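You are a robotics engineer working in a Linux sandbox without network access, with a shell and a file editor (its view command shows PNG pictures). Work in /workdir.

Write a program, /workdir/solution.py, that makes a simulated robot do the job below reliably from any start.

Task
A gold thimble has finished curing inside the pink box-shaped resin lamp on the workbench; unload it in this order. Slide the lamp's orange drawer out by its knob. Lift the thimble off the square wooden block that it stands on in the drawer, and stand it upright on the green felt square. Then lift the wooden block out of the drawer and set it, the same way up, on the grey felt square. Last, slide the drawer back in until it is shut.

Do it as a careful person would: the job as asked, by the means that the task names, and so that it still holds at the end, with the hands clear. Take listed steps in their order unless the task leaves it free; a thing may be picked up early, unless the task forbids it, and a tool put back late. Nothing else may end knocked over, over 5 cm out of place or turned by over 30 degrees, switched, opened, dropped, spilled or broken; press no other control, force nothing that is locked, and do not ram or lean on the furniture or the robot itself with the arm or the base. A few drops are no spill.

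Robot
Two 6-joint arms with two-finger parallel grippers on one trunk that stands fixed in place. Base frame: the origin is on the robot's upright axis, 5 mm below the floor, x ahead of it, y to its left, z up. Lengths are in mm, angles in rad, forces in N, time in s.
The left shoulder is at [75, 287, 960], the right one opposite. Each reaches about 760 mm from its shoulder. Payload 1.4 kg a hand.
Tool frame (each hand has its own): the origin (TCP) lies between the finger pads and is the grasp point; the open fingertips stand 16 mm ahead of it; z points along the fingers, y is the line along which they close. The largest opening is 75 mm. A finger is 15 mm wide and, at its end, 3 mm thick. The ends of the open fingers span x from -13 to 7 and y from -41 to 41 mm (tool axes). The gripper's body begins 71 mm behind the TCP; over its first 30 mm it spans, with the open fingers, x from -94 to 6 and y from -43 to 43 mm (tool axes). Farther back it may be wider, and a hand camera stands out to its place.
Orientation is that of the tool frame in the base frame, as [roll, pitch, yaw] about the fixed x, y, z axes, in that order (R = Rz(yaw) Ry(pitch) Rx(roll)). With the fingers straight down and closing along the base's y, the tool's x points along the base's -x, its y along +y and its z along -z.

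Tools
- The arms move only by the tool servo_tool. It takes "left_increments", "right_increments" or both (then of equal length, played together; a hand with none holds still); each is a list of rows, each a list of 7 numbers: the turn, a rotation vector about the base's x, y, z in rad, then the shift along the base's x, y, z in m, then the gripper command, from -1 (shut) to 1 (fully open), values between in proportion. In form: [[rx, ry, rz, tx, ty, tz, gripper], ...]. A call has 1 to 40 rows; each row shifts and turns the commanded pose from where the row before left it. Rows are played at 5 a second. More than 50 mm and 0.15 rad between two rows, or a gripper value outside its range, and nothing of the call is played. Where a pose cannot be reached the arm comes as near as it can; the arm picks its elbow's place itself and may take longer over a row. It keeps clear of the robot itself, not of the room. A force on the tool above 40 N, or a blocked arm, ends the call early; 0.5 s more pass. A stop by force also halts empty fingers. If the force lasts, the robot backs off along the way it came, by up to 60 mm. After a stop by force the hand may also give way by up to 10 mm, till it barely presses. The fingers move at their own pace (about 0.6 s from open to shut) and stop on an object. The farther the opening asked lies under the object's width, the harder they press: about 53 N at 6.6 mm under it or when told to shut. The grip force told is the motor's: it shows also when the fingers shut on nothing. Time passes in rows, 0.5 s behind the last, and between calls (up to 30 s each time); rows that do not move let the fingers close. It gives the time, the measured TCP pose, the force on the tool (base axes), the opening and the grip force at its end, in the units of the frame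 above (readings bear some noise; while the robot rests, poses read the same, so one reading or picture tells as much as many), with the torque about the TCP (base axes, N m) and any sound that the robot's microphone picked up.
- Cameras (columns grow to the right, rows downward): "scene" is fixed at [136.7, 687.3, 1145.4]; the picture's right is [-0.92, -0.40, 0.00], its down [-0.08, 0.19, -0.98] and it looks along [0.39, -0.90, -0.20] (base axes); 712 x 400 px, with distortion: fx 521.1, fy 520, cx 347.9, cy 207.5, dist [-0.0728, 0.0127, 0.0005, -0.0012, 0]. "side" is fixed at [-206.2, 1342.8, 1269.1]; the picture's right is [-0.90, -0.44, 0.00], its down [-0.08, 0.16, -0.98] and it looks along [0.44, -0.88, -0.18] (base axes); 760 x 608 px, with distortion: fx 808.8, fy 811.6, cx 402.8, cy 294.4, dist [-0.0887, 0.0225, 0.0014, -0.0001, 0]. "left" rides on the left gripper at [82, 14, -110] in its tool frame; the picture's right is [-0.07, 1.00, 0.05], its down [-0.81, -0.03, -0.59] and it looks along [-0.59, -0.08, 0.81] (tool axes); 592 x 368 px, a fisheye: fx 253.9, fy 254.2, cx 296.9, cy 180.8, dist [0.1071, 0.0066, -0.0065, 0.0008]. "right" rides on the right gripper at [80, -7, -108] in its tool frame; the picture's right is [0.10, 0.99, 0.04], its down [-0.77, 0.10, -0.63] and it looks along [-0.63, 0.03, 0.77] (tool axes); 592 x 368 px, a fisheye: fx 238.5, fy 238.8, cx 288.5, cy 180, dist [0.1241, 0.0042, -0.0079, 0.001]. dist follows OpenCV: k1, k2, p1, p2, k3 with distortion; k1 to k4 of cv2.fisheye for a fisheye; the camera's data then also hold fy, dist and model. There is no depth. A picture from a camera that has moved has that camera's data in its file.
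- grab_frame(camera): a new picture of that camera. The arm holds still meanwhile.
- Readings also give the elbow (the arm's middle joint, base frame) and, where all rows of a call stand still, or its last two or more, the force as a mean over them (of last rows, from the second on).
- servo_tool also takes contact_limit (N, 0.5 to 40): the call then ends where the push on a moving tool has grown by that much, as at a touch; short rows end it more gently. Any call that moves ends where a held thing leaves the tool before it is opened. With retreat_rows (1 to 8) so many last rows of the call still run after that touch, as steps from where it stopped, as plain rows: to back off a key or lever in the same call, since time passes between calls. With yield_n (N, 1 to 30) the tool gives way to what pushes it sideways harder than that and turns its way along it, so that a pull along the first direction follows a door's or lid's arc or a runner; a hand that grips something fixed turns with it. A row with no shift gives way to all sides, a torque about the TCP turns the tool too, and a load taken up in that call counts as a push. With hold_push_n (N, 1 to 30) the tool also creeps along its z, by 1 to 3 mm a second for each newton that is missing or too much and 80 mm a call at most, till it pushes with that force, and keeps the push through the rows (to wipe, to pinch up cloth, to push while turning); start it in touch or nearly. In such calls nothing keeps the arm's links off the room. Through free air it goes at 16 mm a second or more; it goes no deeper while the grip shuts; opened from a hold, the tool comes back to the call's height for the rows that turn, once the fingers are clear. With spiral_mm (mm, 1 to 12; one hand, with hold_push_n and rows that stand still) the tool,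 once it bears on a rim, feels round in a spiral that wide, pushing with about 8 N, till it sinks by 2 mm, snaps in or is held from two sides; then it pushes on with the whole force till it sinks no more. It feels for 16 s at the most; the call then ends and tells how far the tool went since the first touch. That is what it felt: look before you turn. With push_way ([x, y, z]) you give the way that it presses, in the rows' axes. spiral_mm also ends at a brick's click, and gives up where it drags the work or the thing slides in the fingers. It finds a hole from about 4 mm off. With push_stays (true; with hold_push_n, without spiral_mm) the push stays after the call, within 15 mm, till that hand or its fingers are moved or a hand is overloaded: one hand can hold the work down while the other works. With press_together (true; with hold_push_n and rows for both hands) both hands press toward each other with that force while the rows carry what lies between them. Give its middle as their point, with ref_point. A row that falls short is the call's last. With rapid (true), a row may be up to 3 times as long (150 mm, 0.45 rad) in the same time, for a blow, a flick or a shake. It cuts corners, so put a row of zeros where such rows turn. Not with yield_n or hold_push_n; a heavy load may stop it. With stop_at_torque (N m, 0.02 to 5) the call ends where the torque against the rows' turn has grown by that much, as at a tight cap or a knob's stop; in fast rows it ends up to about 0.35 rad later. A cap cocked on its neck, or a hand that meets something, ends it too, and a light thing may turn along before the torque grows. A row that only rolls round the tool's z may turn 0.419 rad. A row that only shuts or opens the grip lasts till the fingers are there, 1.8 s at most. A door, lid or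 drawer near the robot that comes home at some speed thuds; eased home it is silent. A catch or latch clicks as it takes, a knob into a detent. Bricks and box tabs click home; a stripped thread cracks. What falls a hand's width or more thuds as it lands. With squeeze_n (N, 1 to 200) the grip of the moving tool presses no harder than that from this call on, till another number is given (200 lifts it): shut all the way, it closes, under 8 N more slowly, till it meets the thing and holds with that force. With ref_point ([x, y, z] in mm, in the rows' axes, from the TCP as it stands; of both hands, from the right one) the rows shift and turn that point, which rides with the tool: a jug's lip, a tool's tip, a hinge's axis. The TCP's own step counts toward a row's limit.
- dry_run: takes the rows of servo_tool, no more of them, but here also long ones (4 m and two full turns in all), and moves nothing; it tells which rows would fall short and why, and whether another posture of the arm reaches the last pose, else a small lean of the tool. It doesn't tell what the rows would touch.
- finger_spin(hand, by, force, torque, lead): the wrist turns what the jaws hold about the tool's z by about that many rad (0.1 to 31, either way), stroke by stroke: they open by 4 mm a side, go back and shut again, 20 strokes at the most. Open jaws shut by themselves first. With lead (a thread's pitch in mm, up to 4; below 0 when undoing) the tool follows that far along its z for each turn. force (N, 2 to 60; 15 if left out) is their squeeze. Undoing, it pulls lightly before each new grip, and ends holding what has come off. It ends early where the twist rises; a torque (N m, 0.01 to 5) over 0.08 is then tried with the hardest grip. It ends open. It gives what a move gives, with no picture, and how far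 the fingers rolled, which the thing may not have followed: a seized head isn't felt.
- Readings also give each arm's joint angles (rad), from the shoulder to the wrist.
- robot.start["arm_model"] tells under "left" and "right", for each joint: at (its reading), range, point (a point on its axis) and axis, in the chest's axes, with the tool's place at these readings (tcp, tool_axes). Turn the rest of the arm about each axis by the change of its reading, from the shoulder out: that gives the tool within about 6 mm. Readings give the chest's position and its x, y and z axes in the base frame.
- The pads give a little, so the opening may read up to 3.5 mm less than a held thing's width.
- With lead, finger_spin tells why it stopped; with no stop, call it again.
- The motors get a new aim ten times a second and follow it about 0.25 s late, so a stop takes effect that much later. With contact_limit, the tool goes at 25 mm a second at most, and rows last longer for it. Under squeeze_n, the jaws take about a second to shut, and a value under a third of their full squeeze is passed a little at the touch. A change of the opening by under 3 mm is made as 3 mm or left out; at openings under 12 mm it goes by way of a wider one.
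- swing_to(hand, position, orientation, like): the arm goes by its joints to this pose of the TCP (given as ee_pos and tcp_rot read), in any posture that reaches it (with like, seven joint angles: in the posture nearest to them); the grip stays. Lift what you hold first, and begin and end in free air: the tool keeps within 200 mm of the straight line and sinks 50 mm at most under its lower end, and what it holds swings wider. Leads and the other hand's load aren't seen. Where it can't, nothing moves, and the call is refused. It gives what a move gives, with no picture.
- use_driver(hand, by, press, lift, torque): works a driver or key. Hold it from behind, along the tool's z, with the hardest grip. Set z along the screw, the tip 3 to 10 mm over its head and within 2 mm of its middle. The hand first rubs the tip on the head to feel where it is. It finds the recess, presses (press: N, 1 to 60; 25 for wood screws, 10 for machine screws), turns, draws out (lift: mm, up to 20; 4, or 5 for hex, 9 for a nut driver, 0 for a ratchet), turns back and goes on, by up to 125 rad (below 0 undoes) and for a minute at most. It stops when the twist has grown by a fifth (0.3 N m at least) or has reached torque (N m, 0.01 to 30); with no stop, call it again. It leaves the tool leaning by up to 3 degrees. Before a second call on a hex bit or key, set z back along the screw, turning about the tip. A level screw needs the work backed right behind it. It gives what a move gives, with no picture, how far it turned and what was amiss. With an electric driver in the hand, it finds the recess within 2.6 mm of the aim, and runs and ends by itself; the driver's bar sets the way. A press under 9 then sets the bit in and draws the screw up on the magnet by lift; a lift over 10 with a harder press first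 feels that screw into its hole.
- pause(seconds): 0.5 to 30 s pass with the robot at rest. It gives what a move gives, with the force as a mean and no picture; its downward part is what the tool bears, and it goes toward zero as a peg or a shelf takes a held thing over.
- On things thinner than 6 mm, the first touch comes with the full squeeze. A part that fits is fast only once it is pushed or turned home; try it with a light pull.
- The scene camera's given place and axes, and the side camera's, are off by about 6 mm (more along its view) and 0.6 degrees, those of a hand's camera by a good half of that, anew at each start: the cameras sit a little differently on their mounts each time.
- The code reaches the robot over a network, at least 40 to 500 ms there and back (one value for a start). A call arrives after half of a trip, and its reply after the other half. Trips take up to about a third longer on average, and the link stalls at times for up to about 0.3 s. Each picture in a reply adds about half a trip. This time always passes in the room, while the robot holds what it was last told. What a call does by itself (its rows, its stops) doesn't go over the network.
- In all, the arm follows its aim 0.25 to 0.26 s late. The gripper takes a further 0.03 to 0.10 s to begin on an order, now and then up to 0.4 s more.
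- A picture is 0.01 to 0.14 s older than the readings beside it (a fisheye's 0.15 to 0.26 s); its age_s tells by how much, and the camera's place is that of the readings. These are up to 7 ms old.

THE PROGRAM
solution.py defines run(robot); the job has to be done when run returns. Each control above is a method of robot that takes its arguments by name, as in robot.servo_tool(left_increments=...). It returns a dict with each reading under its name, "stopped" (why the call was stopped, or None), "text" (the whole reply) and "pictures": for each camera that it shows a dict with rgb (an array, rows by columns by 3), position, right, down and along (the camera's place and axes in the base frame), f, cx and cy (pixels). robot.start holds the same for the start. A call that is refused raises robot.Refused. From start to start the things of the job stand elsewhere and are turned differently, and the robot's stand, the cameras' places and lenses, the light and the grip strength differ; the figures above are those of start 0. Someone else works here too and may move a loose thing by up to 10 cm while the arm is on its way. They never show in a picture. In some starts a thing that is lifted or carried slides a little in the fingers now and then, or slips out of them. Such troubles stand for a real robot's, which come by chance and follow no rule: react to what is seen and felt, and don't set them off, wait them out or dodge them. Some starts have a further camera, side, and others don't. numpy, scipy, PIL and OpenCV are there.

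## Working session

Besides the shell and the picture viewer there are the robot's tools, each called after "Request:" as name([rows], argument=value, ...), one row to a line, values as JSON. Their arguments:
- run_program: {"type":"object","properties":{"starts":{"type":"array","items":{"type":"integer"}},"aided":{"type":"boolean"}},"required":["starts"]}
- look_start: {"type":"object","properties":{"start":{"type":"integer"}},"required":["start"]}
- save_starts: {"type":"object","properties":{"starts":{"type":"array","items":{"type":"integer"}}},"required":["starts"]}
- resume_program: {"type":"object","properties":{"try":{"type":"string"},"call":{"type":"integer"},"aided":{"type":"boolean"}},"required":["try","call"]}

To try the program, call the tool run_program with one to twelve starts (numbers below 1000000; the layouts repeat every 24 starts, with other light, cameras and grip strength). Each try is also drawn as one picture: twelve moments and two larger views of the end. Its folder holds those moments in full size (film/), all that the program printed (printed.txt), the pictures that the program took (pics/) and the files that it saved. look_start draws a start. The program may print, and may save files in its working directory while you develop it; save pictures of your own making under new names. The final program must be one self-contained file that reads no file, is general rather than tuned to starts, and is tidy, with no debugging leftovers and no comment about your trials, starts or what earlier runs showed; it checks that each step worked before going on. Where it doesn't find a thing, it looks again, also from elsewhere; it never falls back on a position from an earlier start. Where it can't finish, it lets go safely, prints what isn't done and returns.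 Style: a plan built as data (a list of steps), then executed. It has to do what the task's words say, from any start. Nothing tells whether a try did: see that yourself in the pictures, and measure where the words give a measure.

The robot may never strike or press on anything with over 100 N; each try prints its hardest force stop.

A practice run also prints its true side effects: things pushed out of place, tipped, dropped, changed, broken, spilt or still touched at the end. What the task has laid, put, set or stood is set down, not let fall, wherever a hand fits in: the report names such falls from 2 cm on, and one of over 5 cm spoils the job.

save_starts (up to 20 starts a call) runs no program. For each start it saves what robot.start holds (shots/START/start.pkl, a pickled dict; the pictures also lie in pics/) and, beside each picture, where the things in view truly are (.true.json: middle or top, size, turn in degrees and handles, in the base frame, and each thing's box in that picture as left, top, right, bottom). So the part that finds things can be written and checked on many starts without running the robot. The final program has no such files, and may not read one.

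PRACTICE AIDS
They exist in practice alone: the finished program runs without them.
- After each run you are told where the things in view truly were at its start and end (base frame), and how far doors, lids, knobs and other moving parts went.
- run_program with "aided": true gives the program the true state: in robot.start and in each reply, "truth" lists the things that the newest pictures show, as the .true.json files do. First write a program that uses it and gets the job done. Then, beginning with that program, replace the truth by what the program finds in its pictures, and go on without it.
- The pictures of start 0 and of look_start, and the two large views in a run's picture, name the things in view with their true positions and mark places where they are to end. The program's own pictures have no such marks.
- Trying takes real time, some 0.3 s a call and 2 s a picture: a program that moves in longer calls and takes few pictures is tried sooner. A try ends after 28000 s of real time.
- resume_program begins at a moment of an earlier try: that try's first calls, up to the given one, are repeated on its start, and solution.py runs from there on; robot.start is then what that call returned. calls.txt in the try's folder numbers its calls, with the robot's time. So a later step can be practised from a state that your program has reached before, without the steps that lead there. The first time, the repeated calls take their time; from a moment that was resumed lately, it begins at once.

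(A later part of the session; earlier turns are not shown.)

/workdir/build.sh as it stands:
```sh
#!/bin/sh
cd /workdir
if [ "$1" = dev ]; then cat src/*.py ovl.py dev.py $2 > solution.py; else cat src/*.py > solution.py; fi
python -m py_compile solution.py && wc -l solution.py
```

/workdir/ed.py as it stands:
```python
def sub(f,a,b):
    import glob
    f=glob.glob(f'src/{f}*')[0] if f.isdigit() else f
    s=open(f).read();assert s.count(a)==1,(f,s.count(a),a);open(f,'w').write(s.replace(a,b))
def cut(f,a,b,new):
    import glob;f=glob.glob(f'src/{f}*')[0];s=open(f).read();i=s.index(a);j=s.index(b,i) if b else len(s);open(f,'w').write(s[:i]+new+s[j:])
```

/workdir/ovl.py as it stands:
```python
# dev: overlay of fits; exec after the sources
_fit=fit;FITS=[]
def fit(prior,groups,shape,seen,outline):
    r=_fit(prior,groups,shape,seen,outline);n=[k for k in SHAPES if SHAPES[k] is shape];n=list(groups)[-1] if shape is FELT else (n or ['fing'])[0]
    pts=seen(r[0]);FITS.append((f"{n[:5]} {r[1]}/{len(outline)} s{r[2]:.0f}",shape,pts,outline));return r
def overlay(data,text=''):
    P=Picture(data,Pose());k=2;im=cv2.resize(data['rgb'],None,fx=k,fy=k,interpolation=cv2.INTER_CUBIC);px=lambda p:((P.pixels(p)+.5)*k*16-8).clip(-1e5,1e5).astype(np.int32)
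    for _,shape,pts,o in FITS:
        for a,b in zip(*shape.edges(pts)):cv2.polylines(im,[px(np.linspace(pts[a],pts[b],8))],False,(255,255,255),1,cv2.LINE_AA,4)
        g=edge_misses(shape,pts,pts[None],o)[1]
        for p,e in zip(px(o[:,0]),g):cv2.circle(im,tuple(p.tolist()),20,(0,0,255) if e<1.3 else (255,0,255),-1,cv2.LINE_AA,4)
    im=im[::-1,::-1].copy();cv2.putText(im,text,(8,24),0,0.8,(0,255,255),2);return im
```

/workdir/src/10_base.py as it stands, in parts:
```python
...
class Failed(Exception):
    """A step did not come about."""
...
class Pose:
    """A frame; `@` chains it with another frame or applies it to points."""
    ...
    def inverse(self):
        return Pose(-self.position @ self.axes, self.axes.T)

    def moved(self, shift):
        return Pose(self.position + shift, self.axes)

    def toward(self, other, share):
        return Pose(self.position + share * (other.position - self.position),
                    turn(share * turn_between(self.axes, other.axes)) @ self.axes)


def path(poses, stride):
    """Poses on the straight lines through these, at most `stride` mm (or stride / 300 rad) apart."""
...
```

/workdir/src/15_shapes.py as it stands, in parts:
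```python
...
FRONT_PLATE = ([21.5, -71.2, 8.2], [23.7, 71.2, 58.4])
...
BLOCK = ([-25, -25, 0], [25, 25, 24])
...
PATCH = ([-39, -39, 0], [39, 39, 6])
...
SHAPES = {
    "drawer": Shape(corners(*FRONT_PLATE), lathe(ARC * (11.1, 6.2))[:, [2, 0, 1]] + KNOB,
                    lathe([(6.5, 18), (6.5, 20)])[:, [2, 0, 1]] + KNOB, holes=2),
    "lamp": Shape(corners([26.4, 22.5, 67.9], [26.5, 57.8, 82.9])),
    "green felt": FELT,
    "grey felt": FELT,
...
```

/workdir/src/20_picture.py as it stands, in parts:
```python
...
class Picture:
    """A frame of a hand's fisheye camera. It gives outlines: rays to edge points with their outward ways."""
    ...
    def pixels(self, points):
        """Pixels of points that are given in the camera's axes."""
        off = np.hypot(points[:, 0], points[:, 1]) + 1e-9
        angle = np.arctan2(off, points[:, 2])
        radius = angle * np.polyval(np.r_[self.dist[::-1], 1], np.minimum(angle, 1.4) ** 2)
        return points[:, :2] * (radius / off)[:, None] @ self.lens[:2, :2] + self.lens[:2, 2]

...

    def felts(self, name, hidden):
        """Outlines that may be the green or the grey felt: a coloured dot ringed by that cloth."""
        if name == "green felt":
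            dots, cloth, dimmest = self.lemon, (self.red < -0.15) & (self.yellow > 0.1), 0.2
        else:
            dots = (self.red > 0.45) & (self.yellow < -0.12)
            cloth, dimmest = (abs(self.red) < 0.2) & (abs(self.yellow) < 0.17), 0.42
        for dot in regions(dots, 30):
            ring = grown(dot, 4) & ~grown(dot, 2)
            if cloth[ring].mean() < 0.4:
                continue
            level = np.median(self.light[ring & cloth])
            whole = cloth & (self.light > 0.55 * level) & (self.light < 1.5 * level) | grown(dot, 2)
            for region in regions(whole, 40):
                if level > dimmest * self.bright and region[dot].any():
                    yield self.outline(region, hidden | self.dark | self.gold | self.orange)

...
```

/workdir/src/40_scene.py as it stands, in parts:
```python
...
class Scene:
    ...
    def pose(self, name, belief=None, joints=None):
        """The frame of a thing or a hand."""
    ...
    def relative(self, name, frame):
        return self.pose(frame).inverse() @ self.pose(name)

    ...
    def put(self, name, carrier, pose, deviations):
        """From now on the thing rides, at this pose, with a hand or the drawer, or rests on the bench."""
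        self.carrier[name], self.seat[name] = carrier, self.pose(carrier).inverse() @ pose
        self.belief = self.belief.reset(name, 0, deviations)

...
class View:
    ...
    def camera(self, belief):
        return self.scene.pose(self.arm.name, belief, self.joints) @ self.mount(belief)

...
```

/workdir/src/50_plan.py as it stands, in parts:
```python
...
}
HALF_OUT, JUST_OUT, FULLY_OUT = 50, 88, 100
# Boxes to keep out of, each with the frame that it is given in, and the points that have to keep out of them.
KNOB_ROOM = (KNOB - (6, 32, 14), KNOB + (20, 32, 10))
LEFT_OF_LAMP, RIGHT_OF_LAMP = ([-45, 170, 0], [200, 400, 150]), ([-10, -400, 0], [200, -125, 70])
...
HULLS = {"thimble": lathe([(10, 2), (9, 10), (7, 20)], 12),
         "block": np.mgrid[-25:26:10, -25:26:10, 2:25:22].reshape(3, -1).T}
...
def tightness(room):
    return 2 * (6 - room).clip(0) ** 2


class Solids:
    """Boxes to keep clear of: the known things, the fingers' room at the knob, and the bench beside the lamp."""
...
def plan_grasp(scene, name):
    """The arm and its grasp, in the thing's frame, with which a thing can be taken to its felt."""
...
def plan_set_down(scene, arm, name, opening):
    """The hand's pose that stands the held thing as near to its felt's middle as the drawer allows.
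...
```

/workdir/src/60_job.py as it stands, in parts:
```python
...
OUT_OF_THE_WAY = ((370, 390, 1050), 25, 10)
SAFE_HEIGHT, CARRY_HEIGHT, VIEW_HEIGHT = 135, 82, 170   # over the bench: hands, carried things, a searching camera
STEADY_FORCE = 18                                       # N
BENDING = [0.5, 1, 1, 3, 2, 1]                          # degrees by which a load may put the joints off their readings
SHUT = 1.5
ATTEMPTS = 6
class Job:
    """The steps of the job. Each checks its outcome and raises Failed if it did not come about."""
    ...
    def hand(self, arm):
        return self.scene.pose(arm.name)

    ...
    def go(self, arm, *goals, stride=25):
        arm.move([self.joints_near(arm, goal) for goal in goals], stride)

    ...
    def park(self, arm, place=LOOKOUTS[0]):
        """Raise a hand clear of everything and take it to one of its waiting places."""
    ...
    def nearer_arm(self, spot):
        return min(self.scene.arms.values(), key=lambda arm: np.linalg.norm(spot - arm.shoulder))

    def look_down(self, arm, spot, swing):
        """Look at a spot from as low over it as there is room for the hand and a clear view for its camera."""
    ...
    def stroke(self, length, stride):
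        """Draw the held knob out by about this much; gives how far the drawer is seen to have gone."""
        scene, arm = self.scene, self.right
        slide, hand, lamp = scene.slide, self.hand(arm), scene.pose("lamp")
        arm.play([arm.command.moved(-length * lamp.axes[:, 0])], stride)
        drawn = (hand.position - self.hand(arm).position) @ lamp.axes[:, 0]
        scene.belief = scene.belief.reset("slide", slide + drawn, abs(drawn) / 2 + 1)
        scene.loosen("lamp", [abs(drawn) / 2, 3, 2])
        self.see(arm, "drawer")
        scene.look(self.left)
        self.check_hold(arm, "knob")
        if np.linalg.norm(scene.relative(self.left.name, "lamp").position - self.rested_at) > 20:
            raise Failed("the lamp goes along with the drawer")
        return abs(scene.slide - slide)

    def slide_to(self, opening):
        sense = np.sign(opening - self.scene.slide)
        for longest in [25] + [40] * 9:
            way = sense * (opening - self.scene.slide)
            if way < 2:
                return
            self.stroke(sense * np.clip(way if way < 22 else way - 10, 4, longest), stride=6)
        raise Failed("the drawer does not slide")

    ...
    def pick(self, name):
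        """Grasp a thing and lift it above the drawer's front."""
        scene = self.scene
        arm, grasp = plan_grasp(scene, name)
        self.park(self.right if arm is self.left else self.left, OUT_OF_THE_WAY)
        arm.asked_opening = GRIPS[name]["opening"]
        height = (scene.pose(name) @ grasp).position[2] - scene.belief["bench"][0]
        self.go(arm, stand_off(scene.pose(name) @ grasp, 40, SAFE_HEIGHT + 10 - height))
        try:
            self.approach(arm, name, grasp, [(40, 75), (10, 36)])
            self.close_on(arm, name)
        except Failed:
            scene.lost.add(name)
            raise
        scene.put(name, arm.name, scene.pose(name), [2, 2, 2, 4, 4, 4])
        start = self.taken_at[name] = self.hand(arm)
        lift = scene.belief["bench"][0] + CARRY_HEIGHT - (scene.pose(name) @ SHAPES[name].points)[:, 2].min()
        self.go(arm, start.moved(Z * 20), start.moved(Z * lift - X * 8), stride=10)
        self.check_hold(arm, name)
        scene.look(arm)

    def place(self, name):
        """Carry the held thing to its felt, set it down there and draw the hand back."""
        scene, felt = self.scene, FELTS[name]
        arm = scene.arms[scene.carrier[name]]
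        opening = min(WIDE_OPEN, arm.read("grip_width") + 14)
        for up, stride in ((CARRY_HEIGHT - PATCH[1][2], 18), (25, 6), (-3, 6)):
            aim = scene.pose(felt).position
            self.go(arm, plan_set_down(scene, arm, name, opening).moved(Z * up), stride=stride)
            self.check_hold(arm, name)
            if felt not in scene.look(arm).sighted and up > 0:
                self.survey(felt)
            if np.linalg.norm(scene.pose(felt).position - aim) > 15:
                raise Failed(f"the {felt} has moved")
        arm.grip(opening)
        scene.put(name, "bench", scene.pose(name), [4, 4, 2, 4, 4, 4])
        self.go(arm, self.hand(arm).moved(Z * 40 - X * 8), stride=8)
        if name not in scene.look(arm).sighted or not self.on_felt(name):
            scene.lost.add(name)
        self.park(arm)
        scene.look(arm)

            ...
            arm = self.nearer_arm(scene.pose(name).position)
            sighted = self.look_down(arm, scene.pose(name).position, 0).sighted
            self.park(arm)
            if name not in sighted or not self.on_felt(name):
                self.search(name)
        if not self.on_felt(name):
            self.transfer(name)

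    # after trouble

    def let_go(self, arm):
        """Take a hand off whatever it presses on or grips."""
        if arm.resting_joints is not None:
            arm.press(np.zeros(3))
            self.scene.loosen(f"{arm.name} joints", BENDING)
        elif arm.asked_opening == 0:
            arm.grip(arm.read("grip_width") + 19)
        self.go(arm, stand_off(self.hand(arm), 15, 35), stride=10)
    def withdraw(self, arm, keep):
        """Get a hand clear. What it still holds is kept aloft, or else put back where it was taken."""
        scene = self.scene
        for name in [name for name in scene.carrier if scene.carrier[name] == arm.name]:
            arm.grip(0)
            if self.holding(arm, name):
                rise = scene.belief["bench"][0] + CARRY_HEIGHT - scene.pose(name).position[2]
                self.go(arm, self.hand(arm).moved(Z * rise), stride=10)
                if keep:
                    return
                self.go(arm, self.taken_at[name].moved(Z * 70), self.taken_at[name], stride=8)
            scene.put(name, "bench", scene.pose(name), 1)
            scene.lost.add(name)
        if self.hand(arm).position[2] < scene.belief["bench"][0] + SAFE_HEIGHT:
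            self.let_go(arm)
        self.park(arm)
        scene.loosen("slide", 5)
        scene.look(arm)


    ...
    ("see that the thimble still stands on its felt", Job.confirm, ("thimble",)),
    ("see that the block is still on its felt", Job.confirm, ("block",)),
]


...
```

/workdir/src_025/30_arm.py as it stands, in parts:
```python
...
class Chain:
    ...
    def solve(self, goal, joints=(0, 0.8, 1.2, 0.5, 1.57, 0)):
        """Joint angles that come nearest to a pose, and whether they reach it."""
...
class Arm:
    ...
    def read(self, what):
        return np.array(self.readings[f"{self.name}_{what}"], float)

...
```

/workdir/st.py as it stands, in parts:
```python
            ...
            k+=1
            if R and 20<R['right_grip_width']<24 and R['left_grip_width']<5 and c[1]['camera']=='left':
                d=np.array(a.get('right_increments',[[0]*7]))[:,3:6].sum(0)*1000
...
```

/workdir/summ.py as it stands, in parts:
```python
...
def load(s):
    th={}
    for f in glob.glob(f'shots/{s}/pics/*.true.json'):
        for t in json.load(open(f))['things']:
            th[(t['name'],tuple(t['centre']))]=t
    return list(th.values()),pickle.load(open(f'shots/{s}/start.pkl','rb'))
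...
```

View /tmp/marks.png

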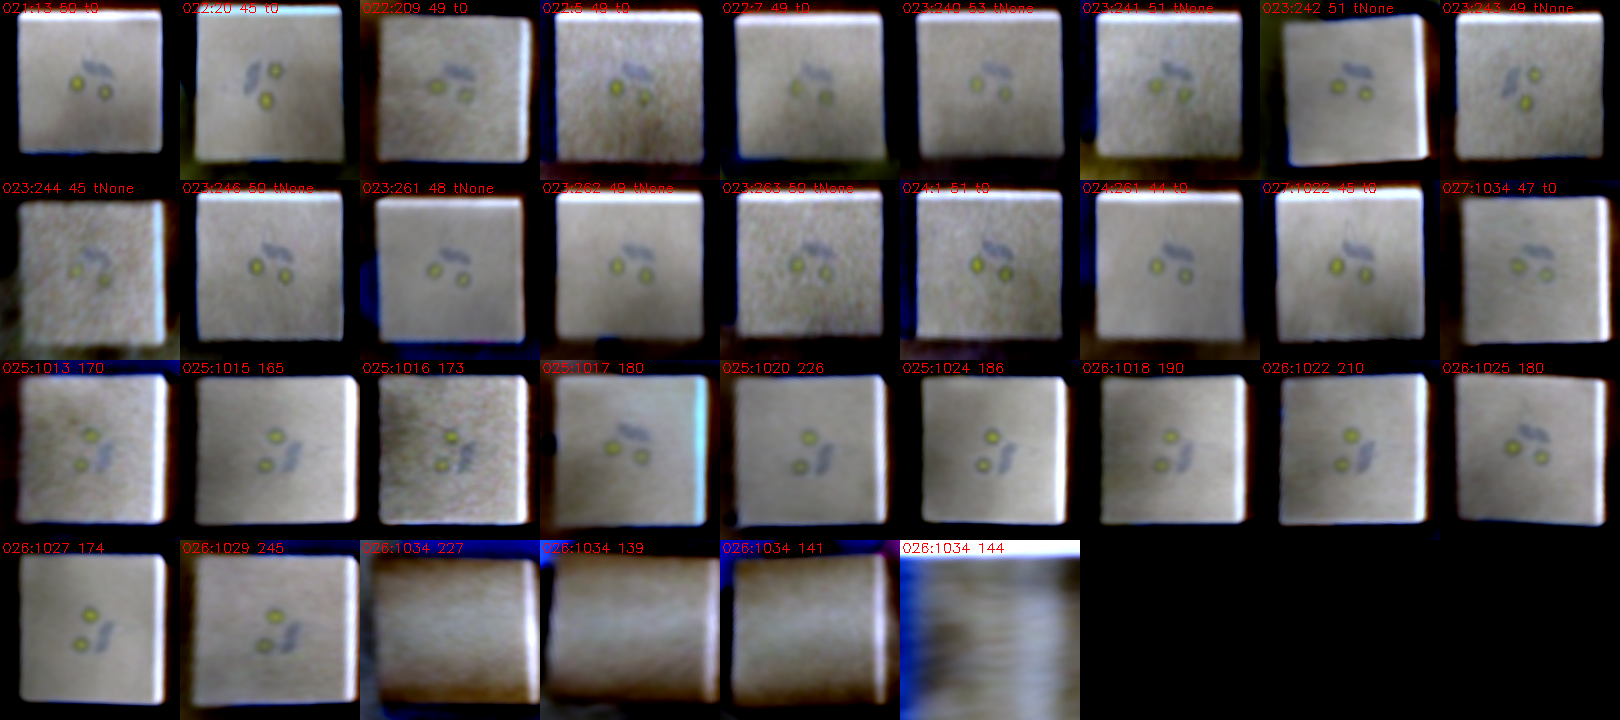

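```bash
cd /workdir && cat > /tmp/p3.py <<'E'
import glob,pickle
for f in sorted(glob.glob('src/[1-5]*.py')):exec(compile(open(f).read(),f,'exec'))
rng=np.random.default_rng(0)
def cues(p,M):
    px=p.pixels(M@np.mgrid[-20:21,-20:21,24:25].reshape(3,-1).T).reshape(41,41,2).astype(np.float32)
    r=np.log(cv2.remap(p.rgb,px,None,1)[...,2]+6);mid=np.zeros((41,41),bool);mid[10:31,10:31]=1
    b=cv2.GaussianBlur(r,(0,0),1.5)-cv2.GaussianBlur(r,(0,0),4)
    return r[mid].mean()-r[~mid].mean(),np.ptp(b[mid]),-b[mid].min()
for n,pic,a,b in pickle.load(open('/tmp/marks.pkl','rb'))[:-1]:
    print(n,*['%.3f'%v for v in cues(Picture(pic,Pose()),Pose(a,b))],end='; ')
    if '026:1034' in n:
        for s in(3,5):
            q=dict(pic,rgb=(pic['rgb']+rng.normal(size=pic['rgb'].shape)*s).clip(0,255));print('noisy',*['%.3f'%v for v in cues(Picture(q,Pose()),Pose(a,b))],end='; ')
E
python /tmp/p3.py
```

```text
021:13 50 t0 -0.021 0.075 0.063; 022:20 45 t0 -0.010 0.073 0.056; 022:209 49 t0 -0.006 0.064 0.047; 022:5 49 t0 -0.010 0.089 0.068; 022:7 49 t0 -0.015 0.048 0.037; 023:240 53 tNone 0.006 0.054 0.037; 023:241 51 tNone -0.014 0.063 0.050; 023:242 51 tNone -0.019 0.064 0.050; 023:243 49 tNone -0.011 0.069 0.054; 023:244 45 tNone -0.010 0.064 0.046; 023:246 50 tNone -0.015 0.071 0.057; 023:261 48 tNone -0.003 0.054 0.039; 023:262 49 tNone -0.015 0.064 0.044; 023:263 50 tNone -0.011 0.065 0.049; 024:1 51 t0 -0.012 0.087 0.069; 024:261 44 t0 -0.012 0.057 0.044; 027:1022 45 t0 -0.019 0.086 0.067; 027:1034 47 t0 -0.017 0.058 0.042; 025:1013 170 -0.017 0.066 0.047; 025:1015 165 -0.016 0.061 0.046; 025:1016 173 -0.009 0.076 0.058; 025:1017 180 -0.013 0.060 0.046; 025:1020 226 -0.004 0.059 0.044; 025:1024 186 -0.008 0.071 0.055; 026:1018 190 -0.008 0.057 0.039; 026:1022 210 -0.010 0.070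 0.055; 026:1025 180 -0.011 0.071 0.054; 026:1027 174 -0.004 0.081 0.062; 026:1029 245 -0.011 0.072 0.056; 026:1034 227 0.055 0.019 0.005; noisy 0.056 0.029 0.008; noisy 0.052 0.042 0.020; 026:1034 139 0.057 0.026 0.009; noisy 0.057 0.032 0.011; noisy 0.061 0.045 0.018; 026:1034 141 0.054 0.026 0.008; noisy 0.053 0.038 0.017; noisy 0.053 0.053 0.020; 
```

```bash
cd /workdir && python - <<'E'
from ed import sub,cut
sub('20','''    def felts(self, name, hidden):''','''    def stained(self, face):
        """Whether small stains show about the middle of a flat face, whose frame is given in the camera's axes."""
        pixels = self.pixels(face @ np.mgrid[-20:21, -20:21, 0:1].reshape(3, -1).T)
        blue = np.log(map_coordinates(self.rgb[..., 2], pixels.T[::-1], order=1, mode="nearest") + 6).reshape(41, 41)
        spots = cv2.GaussianBlur(blue, (0, 0), 4) - cv2.GaussianBlur(blue, (0, 0), 1.5)
        return spots[10:-10, 10:-10].max() > 0.027

    def felts(self, name, hidden):''')
sub('50','''HALF_OUT, JUST_OUT, FULLY_OUT = 50, 88, 100
''','''HALF_OUT, JUST_OUT, FULLY_OUT = 50, 88, 100
ALOFT = 82    # height over the bench at which a carried thing clears the drawer's front
''')
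s=open('src/50_plan.py').read()
s+='''def plan_route(scene, arm, name, goal):
    """Hand poses that take the held thing to a goal no higher than need be: round the drawer's front, or over it."""
    start, solids, lamp = scene.pose(arm.name), Solids(scene), scene.pose("lamp")
    held = scene.relative(name, arm.name)

    def height(pose):
        return (pose @ held @ SHAPES[name].points)[:, 2].min() - solids.bench

    def aloft(pose):
        return pose.moved(Z * (ALOFT - height(pose)))

    def crowding(pose):
        room = solids.room(pose @ held @ HULLS[name], np.zeros((1, 3)), [name])
        return (solids.crowding(arm, pose, arm.read("grip_width"), [name]) + tightness(room - 8))[0]

    routes = [[goal]]
    if height(start) < FRONT_PLATE[1][2]:
        side = np.sign((lamp.inverse() @ goal.position)[1])
        routes += [[start.moved(lamp.axes @ (-8, side * aside, 0)), goal] for aside in (118, 130, 110)]
    routes += [[aloft(start), aloft(start.toward(goal, share)), goal] for share in (0.6, 0.8, 1)]
    limit = crowding(goal) + 10
    clear = (route for route in routes if all(crowding(pose) < limit for pose in path([start, *route], 12)[1:]))
    return next(clear, routes[-1])


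'''
open('src/50_plan.py','w').write(s)
sub('60','''SAFE_HEIGHT, CARRY_HEIGHT, VIEW_HEIGHT = 135, 82, 170   # over the bench: hands, carried things, a searching camera
STEADY_FORCE = 18                                       # N
BENDING = [0.5, 1, 1, 3, 2, 1]                          # degrees by which a load may put the joints off their readings
''','''SAFE_HEIGHT, VIEW_HEIGHT = 135, 170    # over the bench: of the hands, of a searching camera
STEADY_FORCE = 18                      # N
BENDING = [0.5, 1, 1, 3, 2, 1]         # degrees by which a load may put the joints off their readings
LIFT = 34
''')
sub('60','''        return abs(scene.slide - slide)

    def slide_to(self, opening):
''','''        return np.sign(length) * (scene.slide - slide)

    def slide_to(self, opening):
        """Slide the drawer to an opening, or to its outer stop if that comes a little sooner."""
''')
sub('60','''            self.stroke(sense * np.clip(way if way < 22 else way - 10, 4, longest), stride=6)
''','''            gone = self.stroke(sense * np.clip(way if way < 22 else way - 10, 4, longest), stride=6)
            if sense > 0 and self.scene.slide > opening - (12 if gone < 2 else 3):
                return
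''')
sub('60','''"""Grasp a thing and lift it above the drawer's front."""''','''"""Grasp a thing and lift it."""''')
sub('60','''        start = self.taken_at[name] = self.hand(arm)
        lift = scene.belief["bench"][0] + CARRY_HEIGHT - (scene.pose(name) @ SHAPES[name].points)[:, 2].min()
        self.go(arm, start.moved(Z * 20), start.moved(Z * lift - X * 8), stride=10)
''','''        self.taken_at[name] = self.hand(arm)
        self.go(arm, self.hand(arm).moved(Z * LIFT), stride=10)
''')
sub('60','''        for up, stride in ((CARRY_HEIGHT - PATCH[1][2], 18), (25, 6), (-3, 6)):
            aim = scene.pose(felt).position
            self.go(arm, plan_set_down(scene, arm, name, opening).moved(Z * up), stride=stride)
''','''        for up in (LIFT, 25, -3):
            aim, goal = scene.pose(felt).position, plan_set_down(scene, arm, name, opening).moved(Z * up)
            if up == LIFT:
                self.go(arm, *plan_route(scene, arm, name, goal), stride=14)
            else:
                self.go(arm, goal, stride=6)
''')
sub('60','''scene.belief["bench"][0] + CARRY_HEIGHT - scene.pose(name).position[2]''','''scene.belief["bench"][0] + ALOFT - scene.pose(name).position[2]''')
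sub('60','''    # after trouble
''','''    def confirm_way_up(self):
        """See that the block's top, which bears stains of resin, is still its top."""
        scene = self.scene
        arm = self.nearer_arm(scene.pose("block").position)
        view = self.look_down(arm, scene.pose("block").position, 0)
        self.park(arm)
        top = view.camera(scene.belief).inverse() @ scene.pose("block") @ Pose(Z * BLOCK[1][2])
        if "block" not in view.sighted or not view.picture.stained(top):
            raise Failed("the block's stained face is not seen on top")

    # after trouble
''')
sub('60','''    ("see that the block is still on its felt", Job.confirm, ("block",)),
''','''    ("see that the block is still on its felt", Job.confirm, ("block",)),
    ("see that the block is the same way up", Job.confirm_way_up, ()),
''')
E
cat > rt.py <<'E'
from fr import *
def one(s):
    S=scene(s);o=[s]
    for n in('thimble','block'):
        a,g=plan_grasp(S,n);h=S.pose(n)@g;q=a.chain.solve(h)[0];a.joints=lambda q=q:q;S.put(n,a.name,S.pose(n),1)
        q=a.chain.solve(h.moved(Z*34))[0];a.joints=lambda q=q:q;w=50 if n=='block' else 16;a.readings[a.name+'_grip_width']=w
        p=plan_set_down(S,a,n,w+14);t=time.time();r=plan_route(S,a,n,p.moved(Z*34))
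        o+=[n[0],a.name[0],*[S.pose('lamp').inverse()@(x@g.inverse()).position for x in r],'%.1fs |'%(time.time()-t)];S.put(n,'bench',p@g.inverse(),1)
    return o
with Pool(2) as P:
    for r in P.map(one,range(24)):print(*r)
E
python rt.py
```

```text
0 t r [-24.  -0.  82.] [-120. -104.   82.] [-185. -173.   41.] 0.0s | b l [-32. 118.  47.] [-112.  152.   40.] 0.0s |
1 t r [-24.  -0.  82.] [-107. -135.   82.] [-163. -225.   40.] 0.0s | b l [-32. 118.  47.] [-161.  142.   40.] 0.0s |
2 t r [-24.  -0.  82.] [-130. -103.   82.] [-201. -172.   40.] 0.0s | b r [-32. 118.  47.] [-89. 109.  40.] 0.0s |
3 t r [-24.  -0.  82.] [-143.  -78.   82.] [-222. -131.   40.] 0.0s | b r [-32. 118.  47.] [-127.  111.   40.] 0.0s |
4 t r [-24.  -0.  82.] [-103. -120.   82.] [-156. -199.   40.] 0.0s | b r [-24.  -0.  82.] [-108.  107.   82.] [-108.  107.   40.] 0.1s |
5 t l [-24.   0.  82.] [-130. -145.   82.] [-201. -241.   40.] 0.0s | b l [-32. 118.  47.] [-180.  117.   40.] 0.0s |
6 t r [-24.  -0.  82.] [-140. -148.   82.] [-218. -247.   40.] 0.0s | b l [-24.   0.  82.] [-104.  195.   82.] [-104.  195.   40.] 0.1s |
7 t r [-24.  -0.  82.] [-133. -123.   82.] [-206. -204.   41.] 0.0s | b l [-32. 118.  47.] [-145.  141.   40.] 0.0s |
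8 t r [-24.  -0.  82.] [-124.  -86.   82.] [-190. -143.   40.] 0.0s | b l [-24.   0.  82.] [-108.  247.   82.] [-108.  247.   40.] 0.1s |
9 t r [-24.  -0.  82.] [-75. -27.  82.] [-109.  -45.   40.] 0.0s | b r [-32. 118.  47.] [-210.  134.   40.] 0.0s |
10 t l [-24.   0.  82.] [-118.  -94.   82.] [-181. -156.   40.] 0.0s | b l [-24.   0.  82.] [-113.  220.   82.] [-113.  220.   40.] 0.1s |
11 t r [-24.  -0.  82.] [ -88. -136.   83.] [-131. -226.   42.] 0.0s | b l [-24.   0.  82.] [-87. 107.  83.] [-129.  178.   41.] 0.1s |
12 t r [-24.  -0.  82.] [ -88. -121.   82.] [-130. -202.   41.] 0.0s | b r [-32. 118.  47.] [-98. 104.  40.] 0.0s |
13 t r [-24.  -0.  82.] [-130. -148.   82.] [-201. -246.   40.] 0.0s | b l [-24.   0.  82.] [-109.  206.   82.] [-109.  206.   40.] 0.1s |
14 t r [-24.  -0.  82.] [-131.  -84.   82.] [-203. -140.   41.] 0.0s | b l [-24.   0.  82.] [-83. 140.  84.] [-123.  234.   41.] 0.1s |
15 t r [-24.  -0.  82.] [-125.  -86.   82.] [-192. -144.   40.] 0.0s | b r [-32. 118.  47.] [-200.  121.   40.] 0.0s |
16 t r [-12.  -0.  82.] [-66. -25.  82.] [-102.  -42.   40.] 0.0s | b l [-12.   0.  82.] [-122.  244.   82.] [-122.  244.   40.] 0.1s |
17 t r [-24.  -0.  82.] [-81. -16.  82.] [-119.  -27.   40.] 0.0s | b r [-32. 118.  47.] [-138.  131.   40.] 0.0s |
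18 t r [-24.  -0.  82.] [-99. -82.  82.] [-150. -137.   40.] 0.0s | b l [-24.   0.  82.] [-80. 121.  82.] [-118.  201.   40.] 0.1s |
19 t l [-12.   0.  82.] [-91.  -4.  83.] [-111.   -6.   41.] 0.0s | b l [-12.   0.  82.] [-75. 124.  83.] [-118.  207.   41.] 0.1s |
20 t r [-24.  -0.  82.] [-133. -110.   82.] [-206. -183.   40.] 0.0s | b r [-32. 110.  47.] [-192.  126.   40.] 0.0s |
21 t r [-12.  -0.  82.] [-134.  -89.   82.] [-216. -148.   40.] 0.0s | b r [-12.  -0.  82.] [-103.   22.   82.] [-126.   27.   40.] 0.1s |
22 t l [-24.   0.  82.] [ -87. -119.   82.] [-129. -199.   41.] 0.0s | b l [-32. 118.  47.] [-163.  115.   40.] 0.0s |
23 t r [-24.  -0.  82.] [-104. -138.   82.] [-158. -230.   40.] 0.0s | b l [-32. 118.  47.] [-144.  110.   40.] 0.0s |
```

```bash
cd /workdir && python - <<'E'
from ed import sub,cut
sub('50','''        routes += [[start.moved(lamp.axes @ (-8, side * aside, 0)), goal] for aside in (118, 130, 110)]
''','''        routes += [[start.moved(lamp.axes @ (-back, side * aside, 0)) for back in backs] + [goal]
                   for aside, backs in product((118, 130, 110), ((8,), (8, 70)))]
''')
sub('50','''    limit = crowding(goal) + 10
    clear = (route for route in routes if all(crowding(pose) < limit for pose in path([start, *route], 12)[1:]))
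''','''    clear = (route for route in routes if all(crowding(pose) < 20 for pose in path([start, *route], 12)[1:]))
''')
E
python rt.py | sed 's/\. */ /g; s/ \]/]/g; s/  */ /g'
```

```text
0 t r [-24 -0 82] [-120 -104 82] [-185 -173 41] 0 0s | b l [-32 118 47] [-112 152 40] 0 0s |
1 t r [-24 -0 82] [-107 -135 82] [-163 -225 40] 0 0s | b l [-32 118 47] [-161 142 40] 0 0s |
2 t r [-24 -0 82] [-130 -103 82] [-201 -172 40] 0 0s | b r [-24 -0 82] [-89 109 82] [-89 109 40] 0 2s |
3 t r [-24 -0 82] [-143 -78 82] [-222 -131 40] 0 0s | b r [-32 118 47] [-127 111 40] 0 0s |
4 t r [-24 -0 82] [-103 -120 82] [-156 -199 40] 0 0s | b r [-32 110 47] [-94 110 47] [-108 107 40] 0 1s |
5 t l [-24 0 82] [-130 -145 82] [-201 -241 40] 0 0s | b l [-32 118 47] [-180 117 40] 0 0s |
6 t r [-24 -0 82] [-140 -148 82] [-218 -247 40] 0 0s | b l [-32 118 47] [-94 118 47] [-104 195 40] 0 0s |
7 t r [-24 -0 82] [-133 -123 82] [-206 -204 41] 0 0s | b l [-32 118 47] [-145 141 40] 0 0s |
8 t r [-24 -0 82] [-124 -86 82] [-190 -143 40] 0 0s | b l [-32 118 47] [-94 118 47] [-108 247 40] 0 0s |
9 t r [-24 -0 82] [-109 -45 82] [-109 -45 40] 0 0s | b r [-32 118 47] [-210 134 40] 0 0s |
10 t l [-24 0 82] [-118 -94 82] [-181 -156 40] 0 0s | b l [-32 118 47] [-94 118 47] [-113 220 40] 0 0s |
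11 t r [-24 -0 82] [ -88 -136 83] [-131 -226 42] 0 0s | b l [-32 118 47] [-94 118 47] [-129 178 41] 0 0s |
12 t r [-24 -0 82] [ -88 -121 82] [-130 -202 41] 0 0s | b r [-24 -0 82] [-98 104 82] [-98 104 40] 0 1s |
13 t r [-24 -0 82] [-130 -148 82] [-201 -246 40] 0 0s | b l [-32 110 47] [-94 110 47] [-109 206 40] 0 1s |
14 t r [-24 -0 82] [-131 -84 82] [-203 -140 41] 0 0s | b l [-32 118 47] [-94 118 47] [-123 234 41] 0 0s |
15 t r [-24 -0 82] [-125 -86 82] [-192 -144 40] 0 0s | b r [-32 118 47] [-200 121 40] 0 0s |
16 t r [-12 -0 82] [-102 -42 82] [-102 -42 40] 0 0s | b l [-20 118 47] [-82 118 47] [-122 244 40] 0 0s |
17 t r [-24 -0 82] [-119 -27 82] [-119 -27 40] 0 0s | b r [-32 118 47] [-138 131 40] 0 0s |
18 t r [-24 -0 82] [-99 -82 82] [-150 -137 40] 0 0s | b l [-32 118 47] [-94 118 47] [-118 201 40] 0 0s |
19 t l [-12 0 82] [-111 -6 83] [-111 -6 41] 0 0s | b l [-20 118 47] [-82 118 47] [-118 207 41] 0 0s |
20 t r [-24 -0 82] [-133 -110 82] [-206 -183 40] 0 0s | b r [-32 110 47] [-192 126 40] 0 1s |
21 t r [-12 -0 82] [-134 -89 82] [-216 -148 40] 0 0s | b r [-12 -0 82] [-126 27 82] [-126 27 40] 0 1s |
22 t l [-24 0 82] [ -87 -119 82] [-129 -199 41] 0 0s | b l [-32 118 47] [-163 115 40] 0 0s |
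23 t r [-24 -0 82] [-104 -138 82] [-158 -230 40] 0 0s | b l [-32 118 47] [-144 110 40] 0 0s |
```

```bash
cd /workdir && python - <<'E'
from ed import sub,cut
cut('50','def plan_route(',None,'''def plan_route(scene, arm, name, goal):
    """Hand poses that take the held thing up to a goal no higher than need be: round the drawer's front, or over it.

    Where there is little room at the goal, they end above it.
    """
    start, solids, lamp = scene.pose(arm.name), Solids(scene), scene.pose("lamp")
    held = scene.relative(name, arm.name)

    def height(pose):
        return (pose @ held @ SHAPES[name].points)[:, 2].min() - solids.bench

    def aloft(pose):
        return pose.moved(Z * (ALOFT - height(pose)))

    def clear(pose):
        return (solids.room(pose @ held @ HULLS[name], np.zeros((1, 3)), [name])[0] > 11
                and solids.crowding(arm, pose, arm.read("grip_width"), [name])[0] < 10)

    routes = [[goal]]
    if height(start) < FRONT_PLATE[1][2]:
        outward = lamp.axes[:, 1] * np.sign((lamp.inverse() @ goal.position)[1])
        routes += [[start.moved(outward * aside - lamp.axes[:, 0] * back) for back in backs] + [goal.moved(outward * 8)]
                   for aside, backs in product((118, 130, 110), ((8,), (8, 70)))]
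    routes += [[aloft(start), aloft(start.toward(goal, share)), goal] for share in (0.6, 0.8)]
    return next((route for route in routes if all(map(clear, path([start, *route], 12)[1:]))),
                [aloft(start), aloft(goal)])


''')
E
python rt.py | sed 's/\. */ /g; s/ \]/]/g; s/  */ /g; s/.*| b/b/'; ./build.sh dev
```

```text
b l [-32 118 47] [-94 118 47] [-112 160 40] 0 0s |
b l [-32 118 47] [-161 150 40] 0 0s |
b r [-32 110 47] [-94 110 47] [-89 117 40] 0 1s |
b r [-32 118 47] [-127 119 40] 0 0s |
b r [-32 110 47] [-94 110 47] [-108 115 40] 0 1s |
b l [-32 118 47] [-180 125 40] 0 0s |
b l [-32 118 47] [-94 118 47] [-104 203 40] 0 0s |
b l [-32 118 47] [-145 149 40] 0 0s |
b l [-32 118 47] [-94 118 47] [-108 255 40] 0 0s |
b r [-32 118 47] [-210 142 40] 0 0s |
b l [-32 118 47] [-94 118 47] [-113 228 40] 0 0s |
b l [-32 118 47] [-94 118 47] [-129 186 41] 0 0s |
b r [-32 118 47] [-98 112 40] 0 0s |
b l [-32 110 47] [-94 110 47] [-109 214 40] 0 1s |
b l [-32 118 47] [-94 118 47] [-123 242 41] 0 0s |
b r [-32 118 47] [-200 129 40] 0 0s |
b l [-20 118 47] [-82 118 47] [-122 252 40] 0 0s |
b r [-32 118 47] [-94 118 47] [-138 139 40] 0 0s |
b l [-32 118 47] [-94 118 47] [-118 209 40] 0 0s |
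b l [-20 118 47] [-82 118 47] [-118 215 41] 0 0s |
b r [-32 110 47] [-192 134 40] 0 1s |
b r [-12 -0 82] [-126 27 82] 0 1s |
b l [-32 118 47] [-163 123 40] 0 0s |
b l [-32 118 47] [-144 118 40] 0 0s |
1467 solution.py
```

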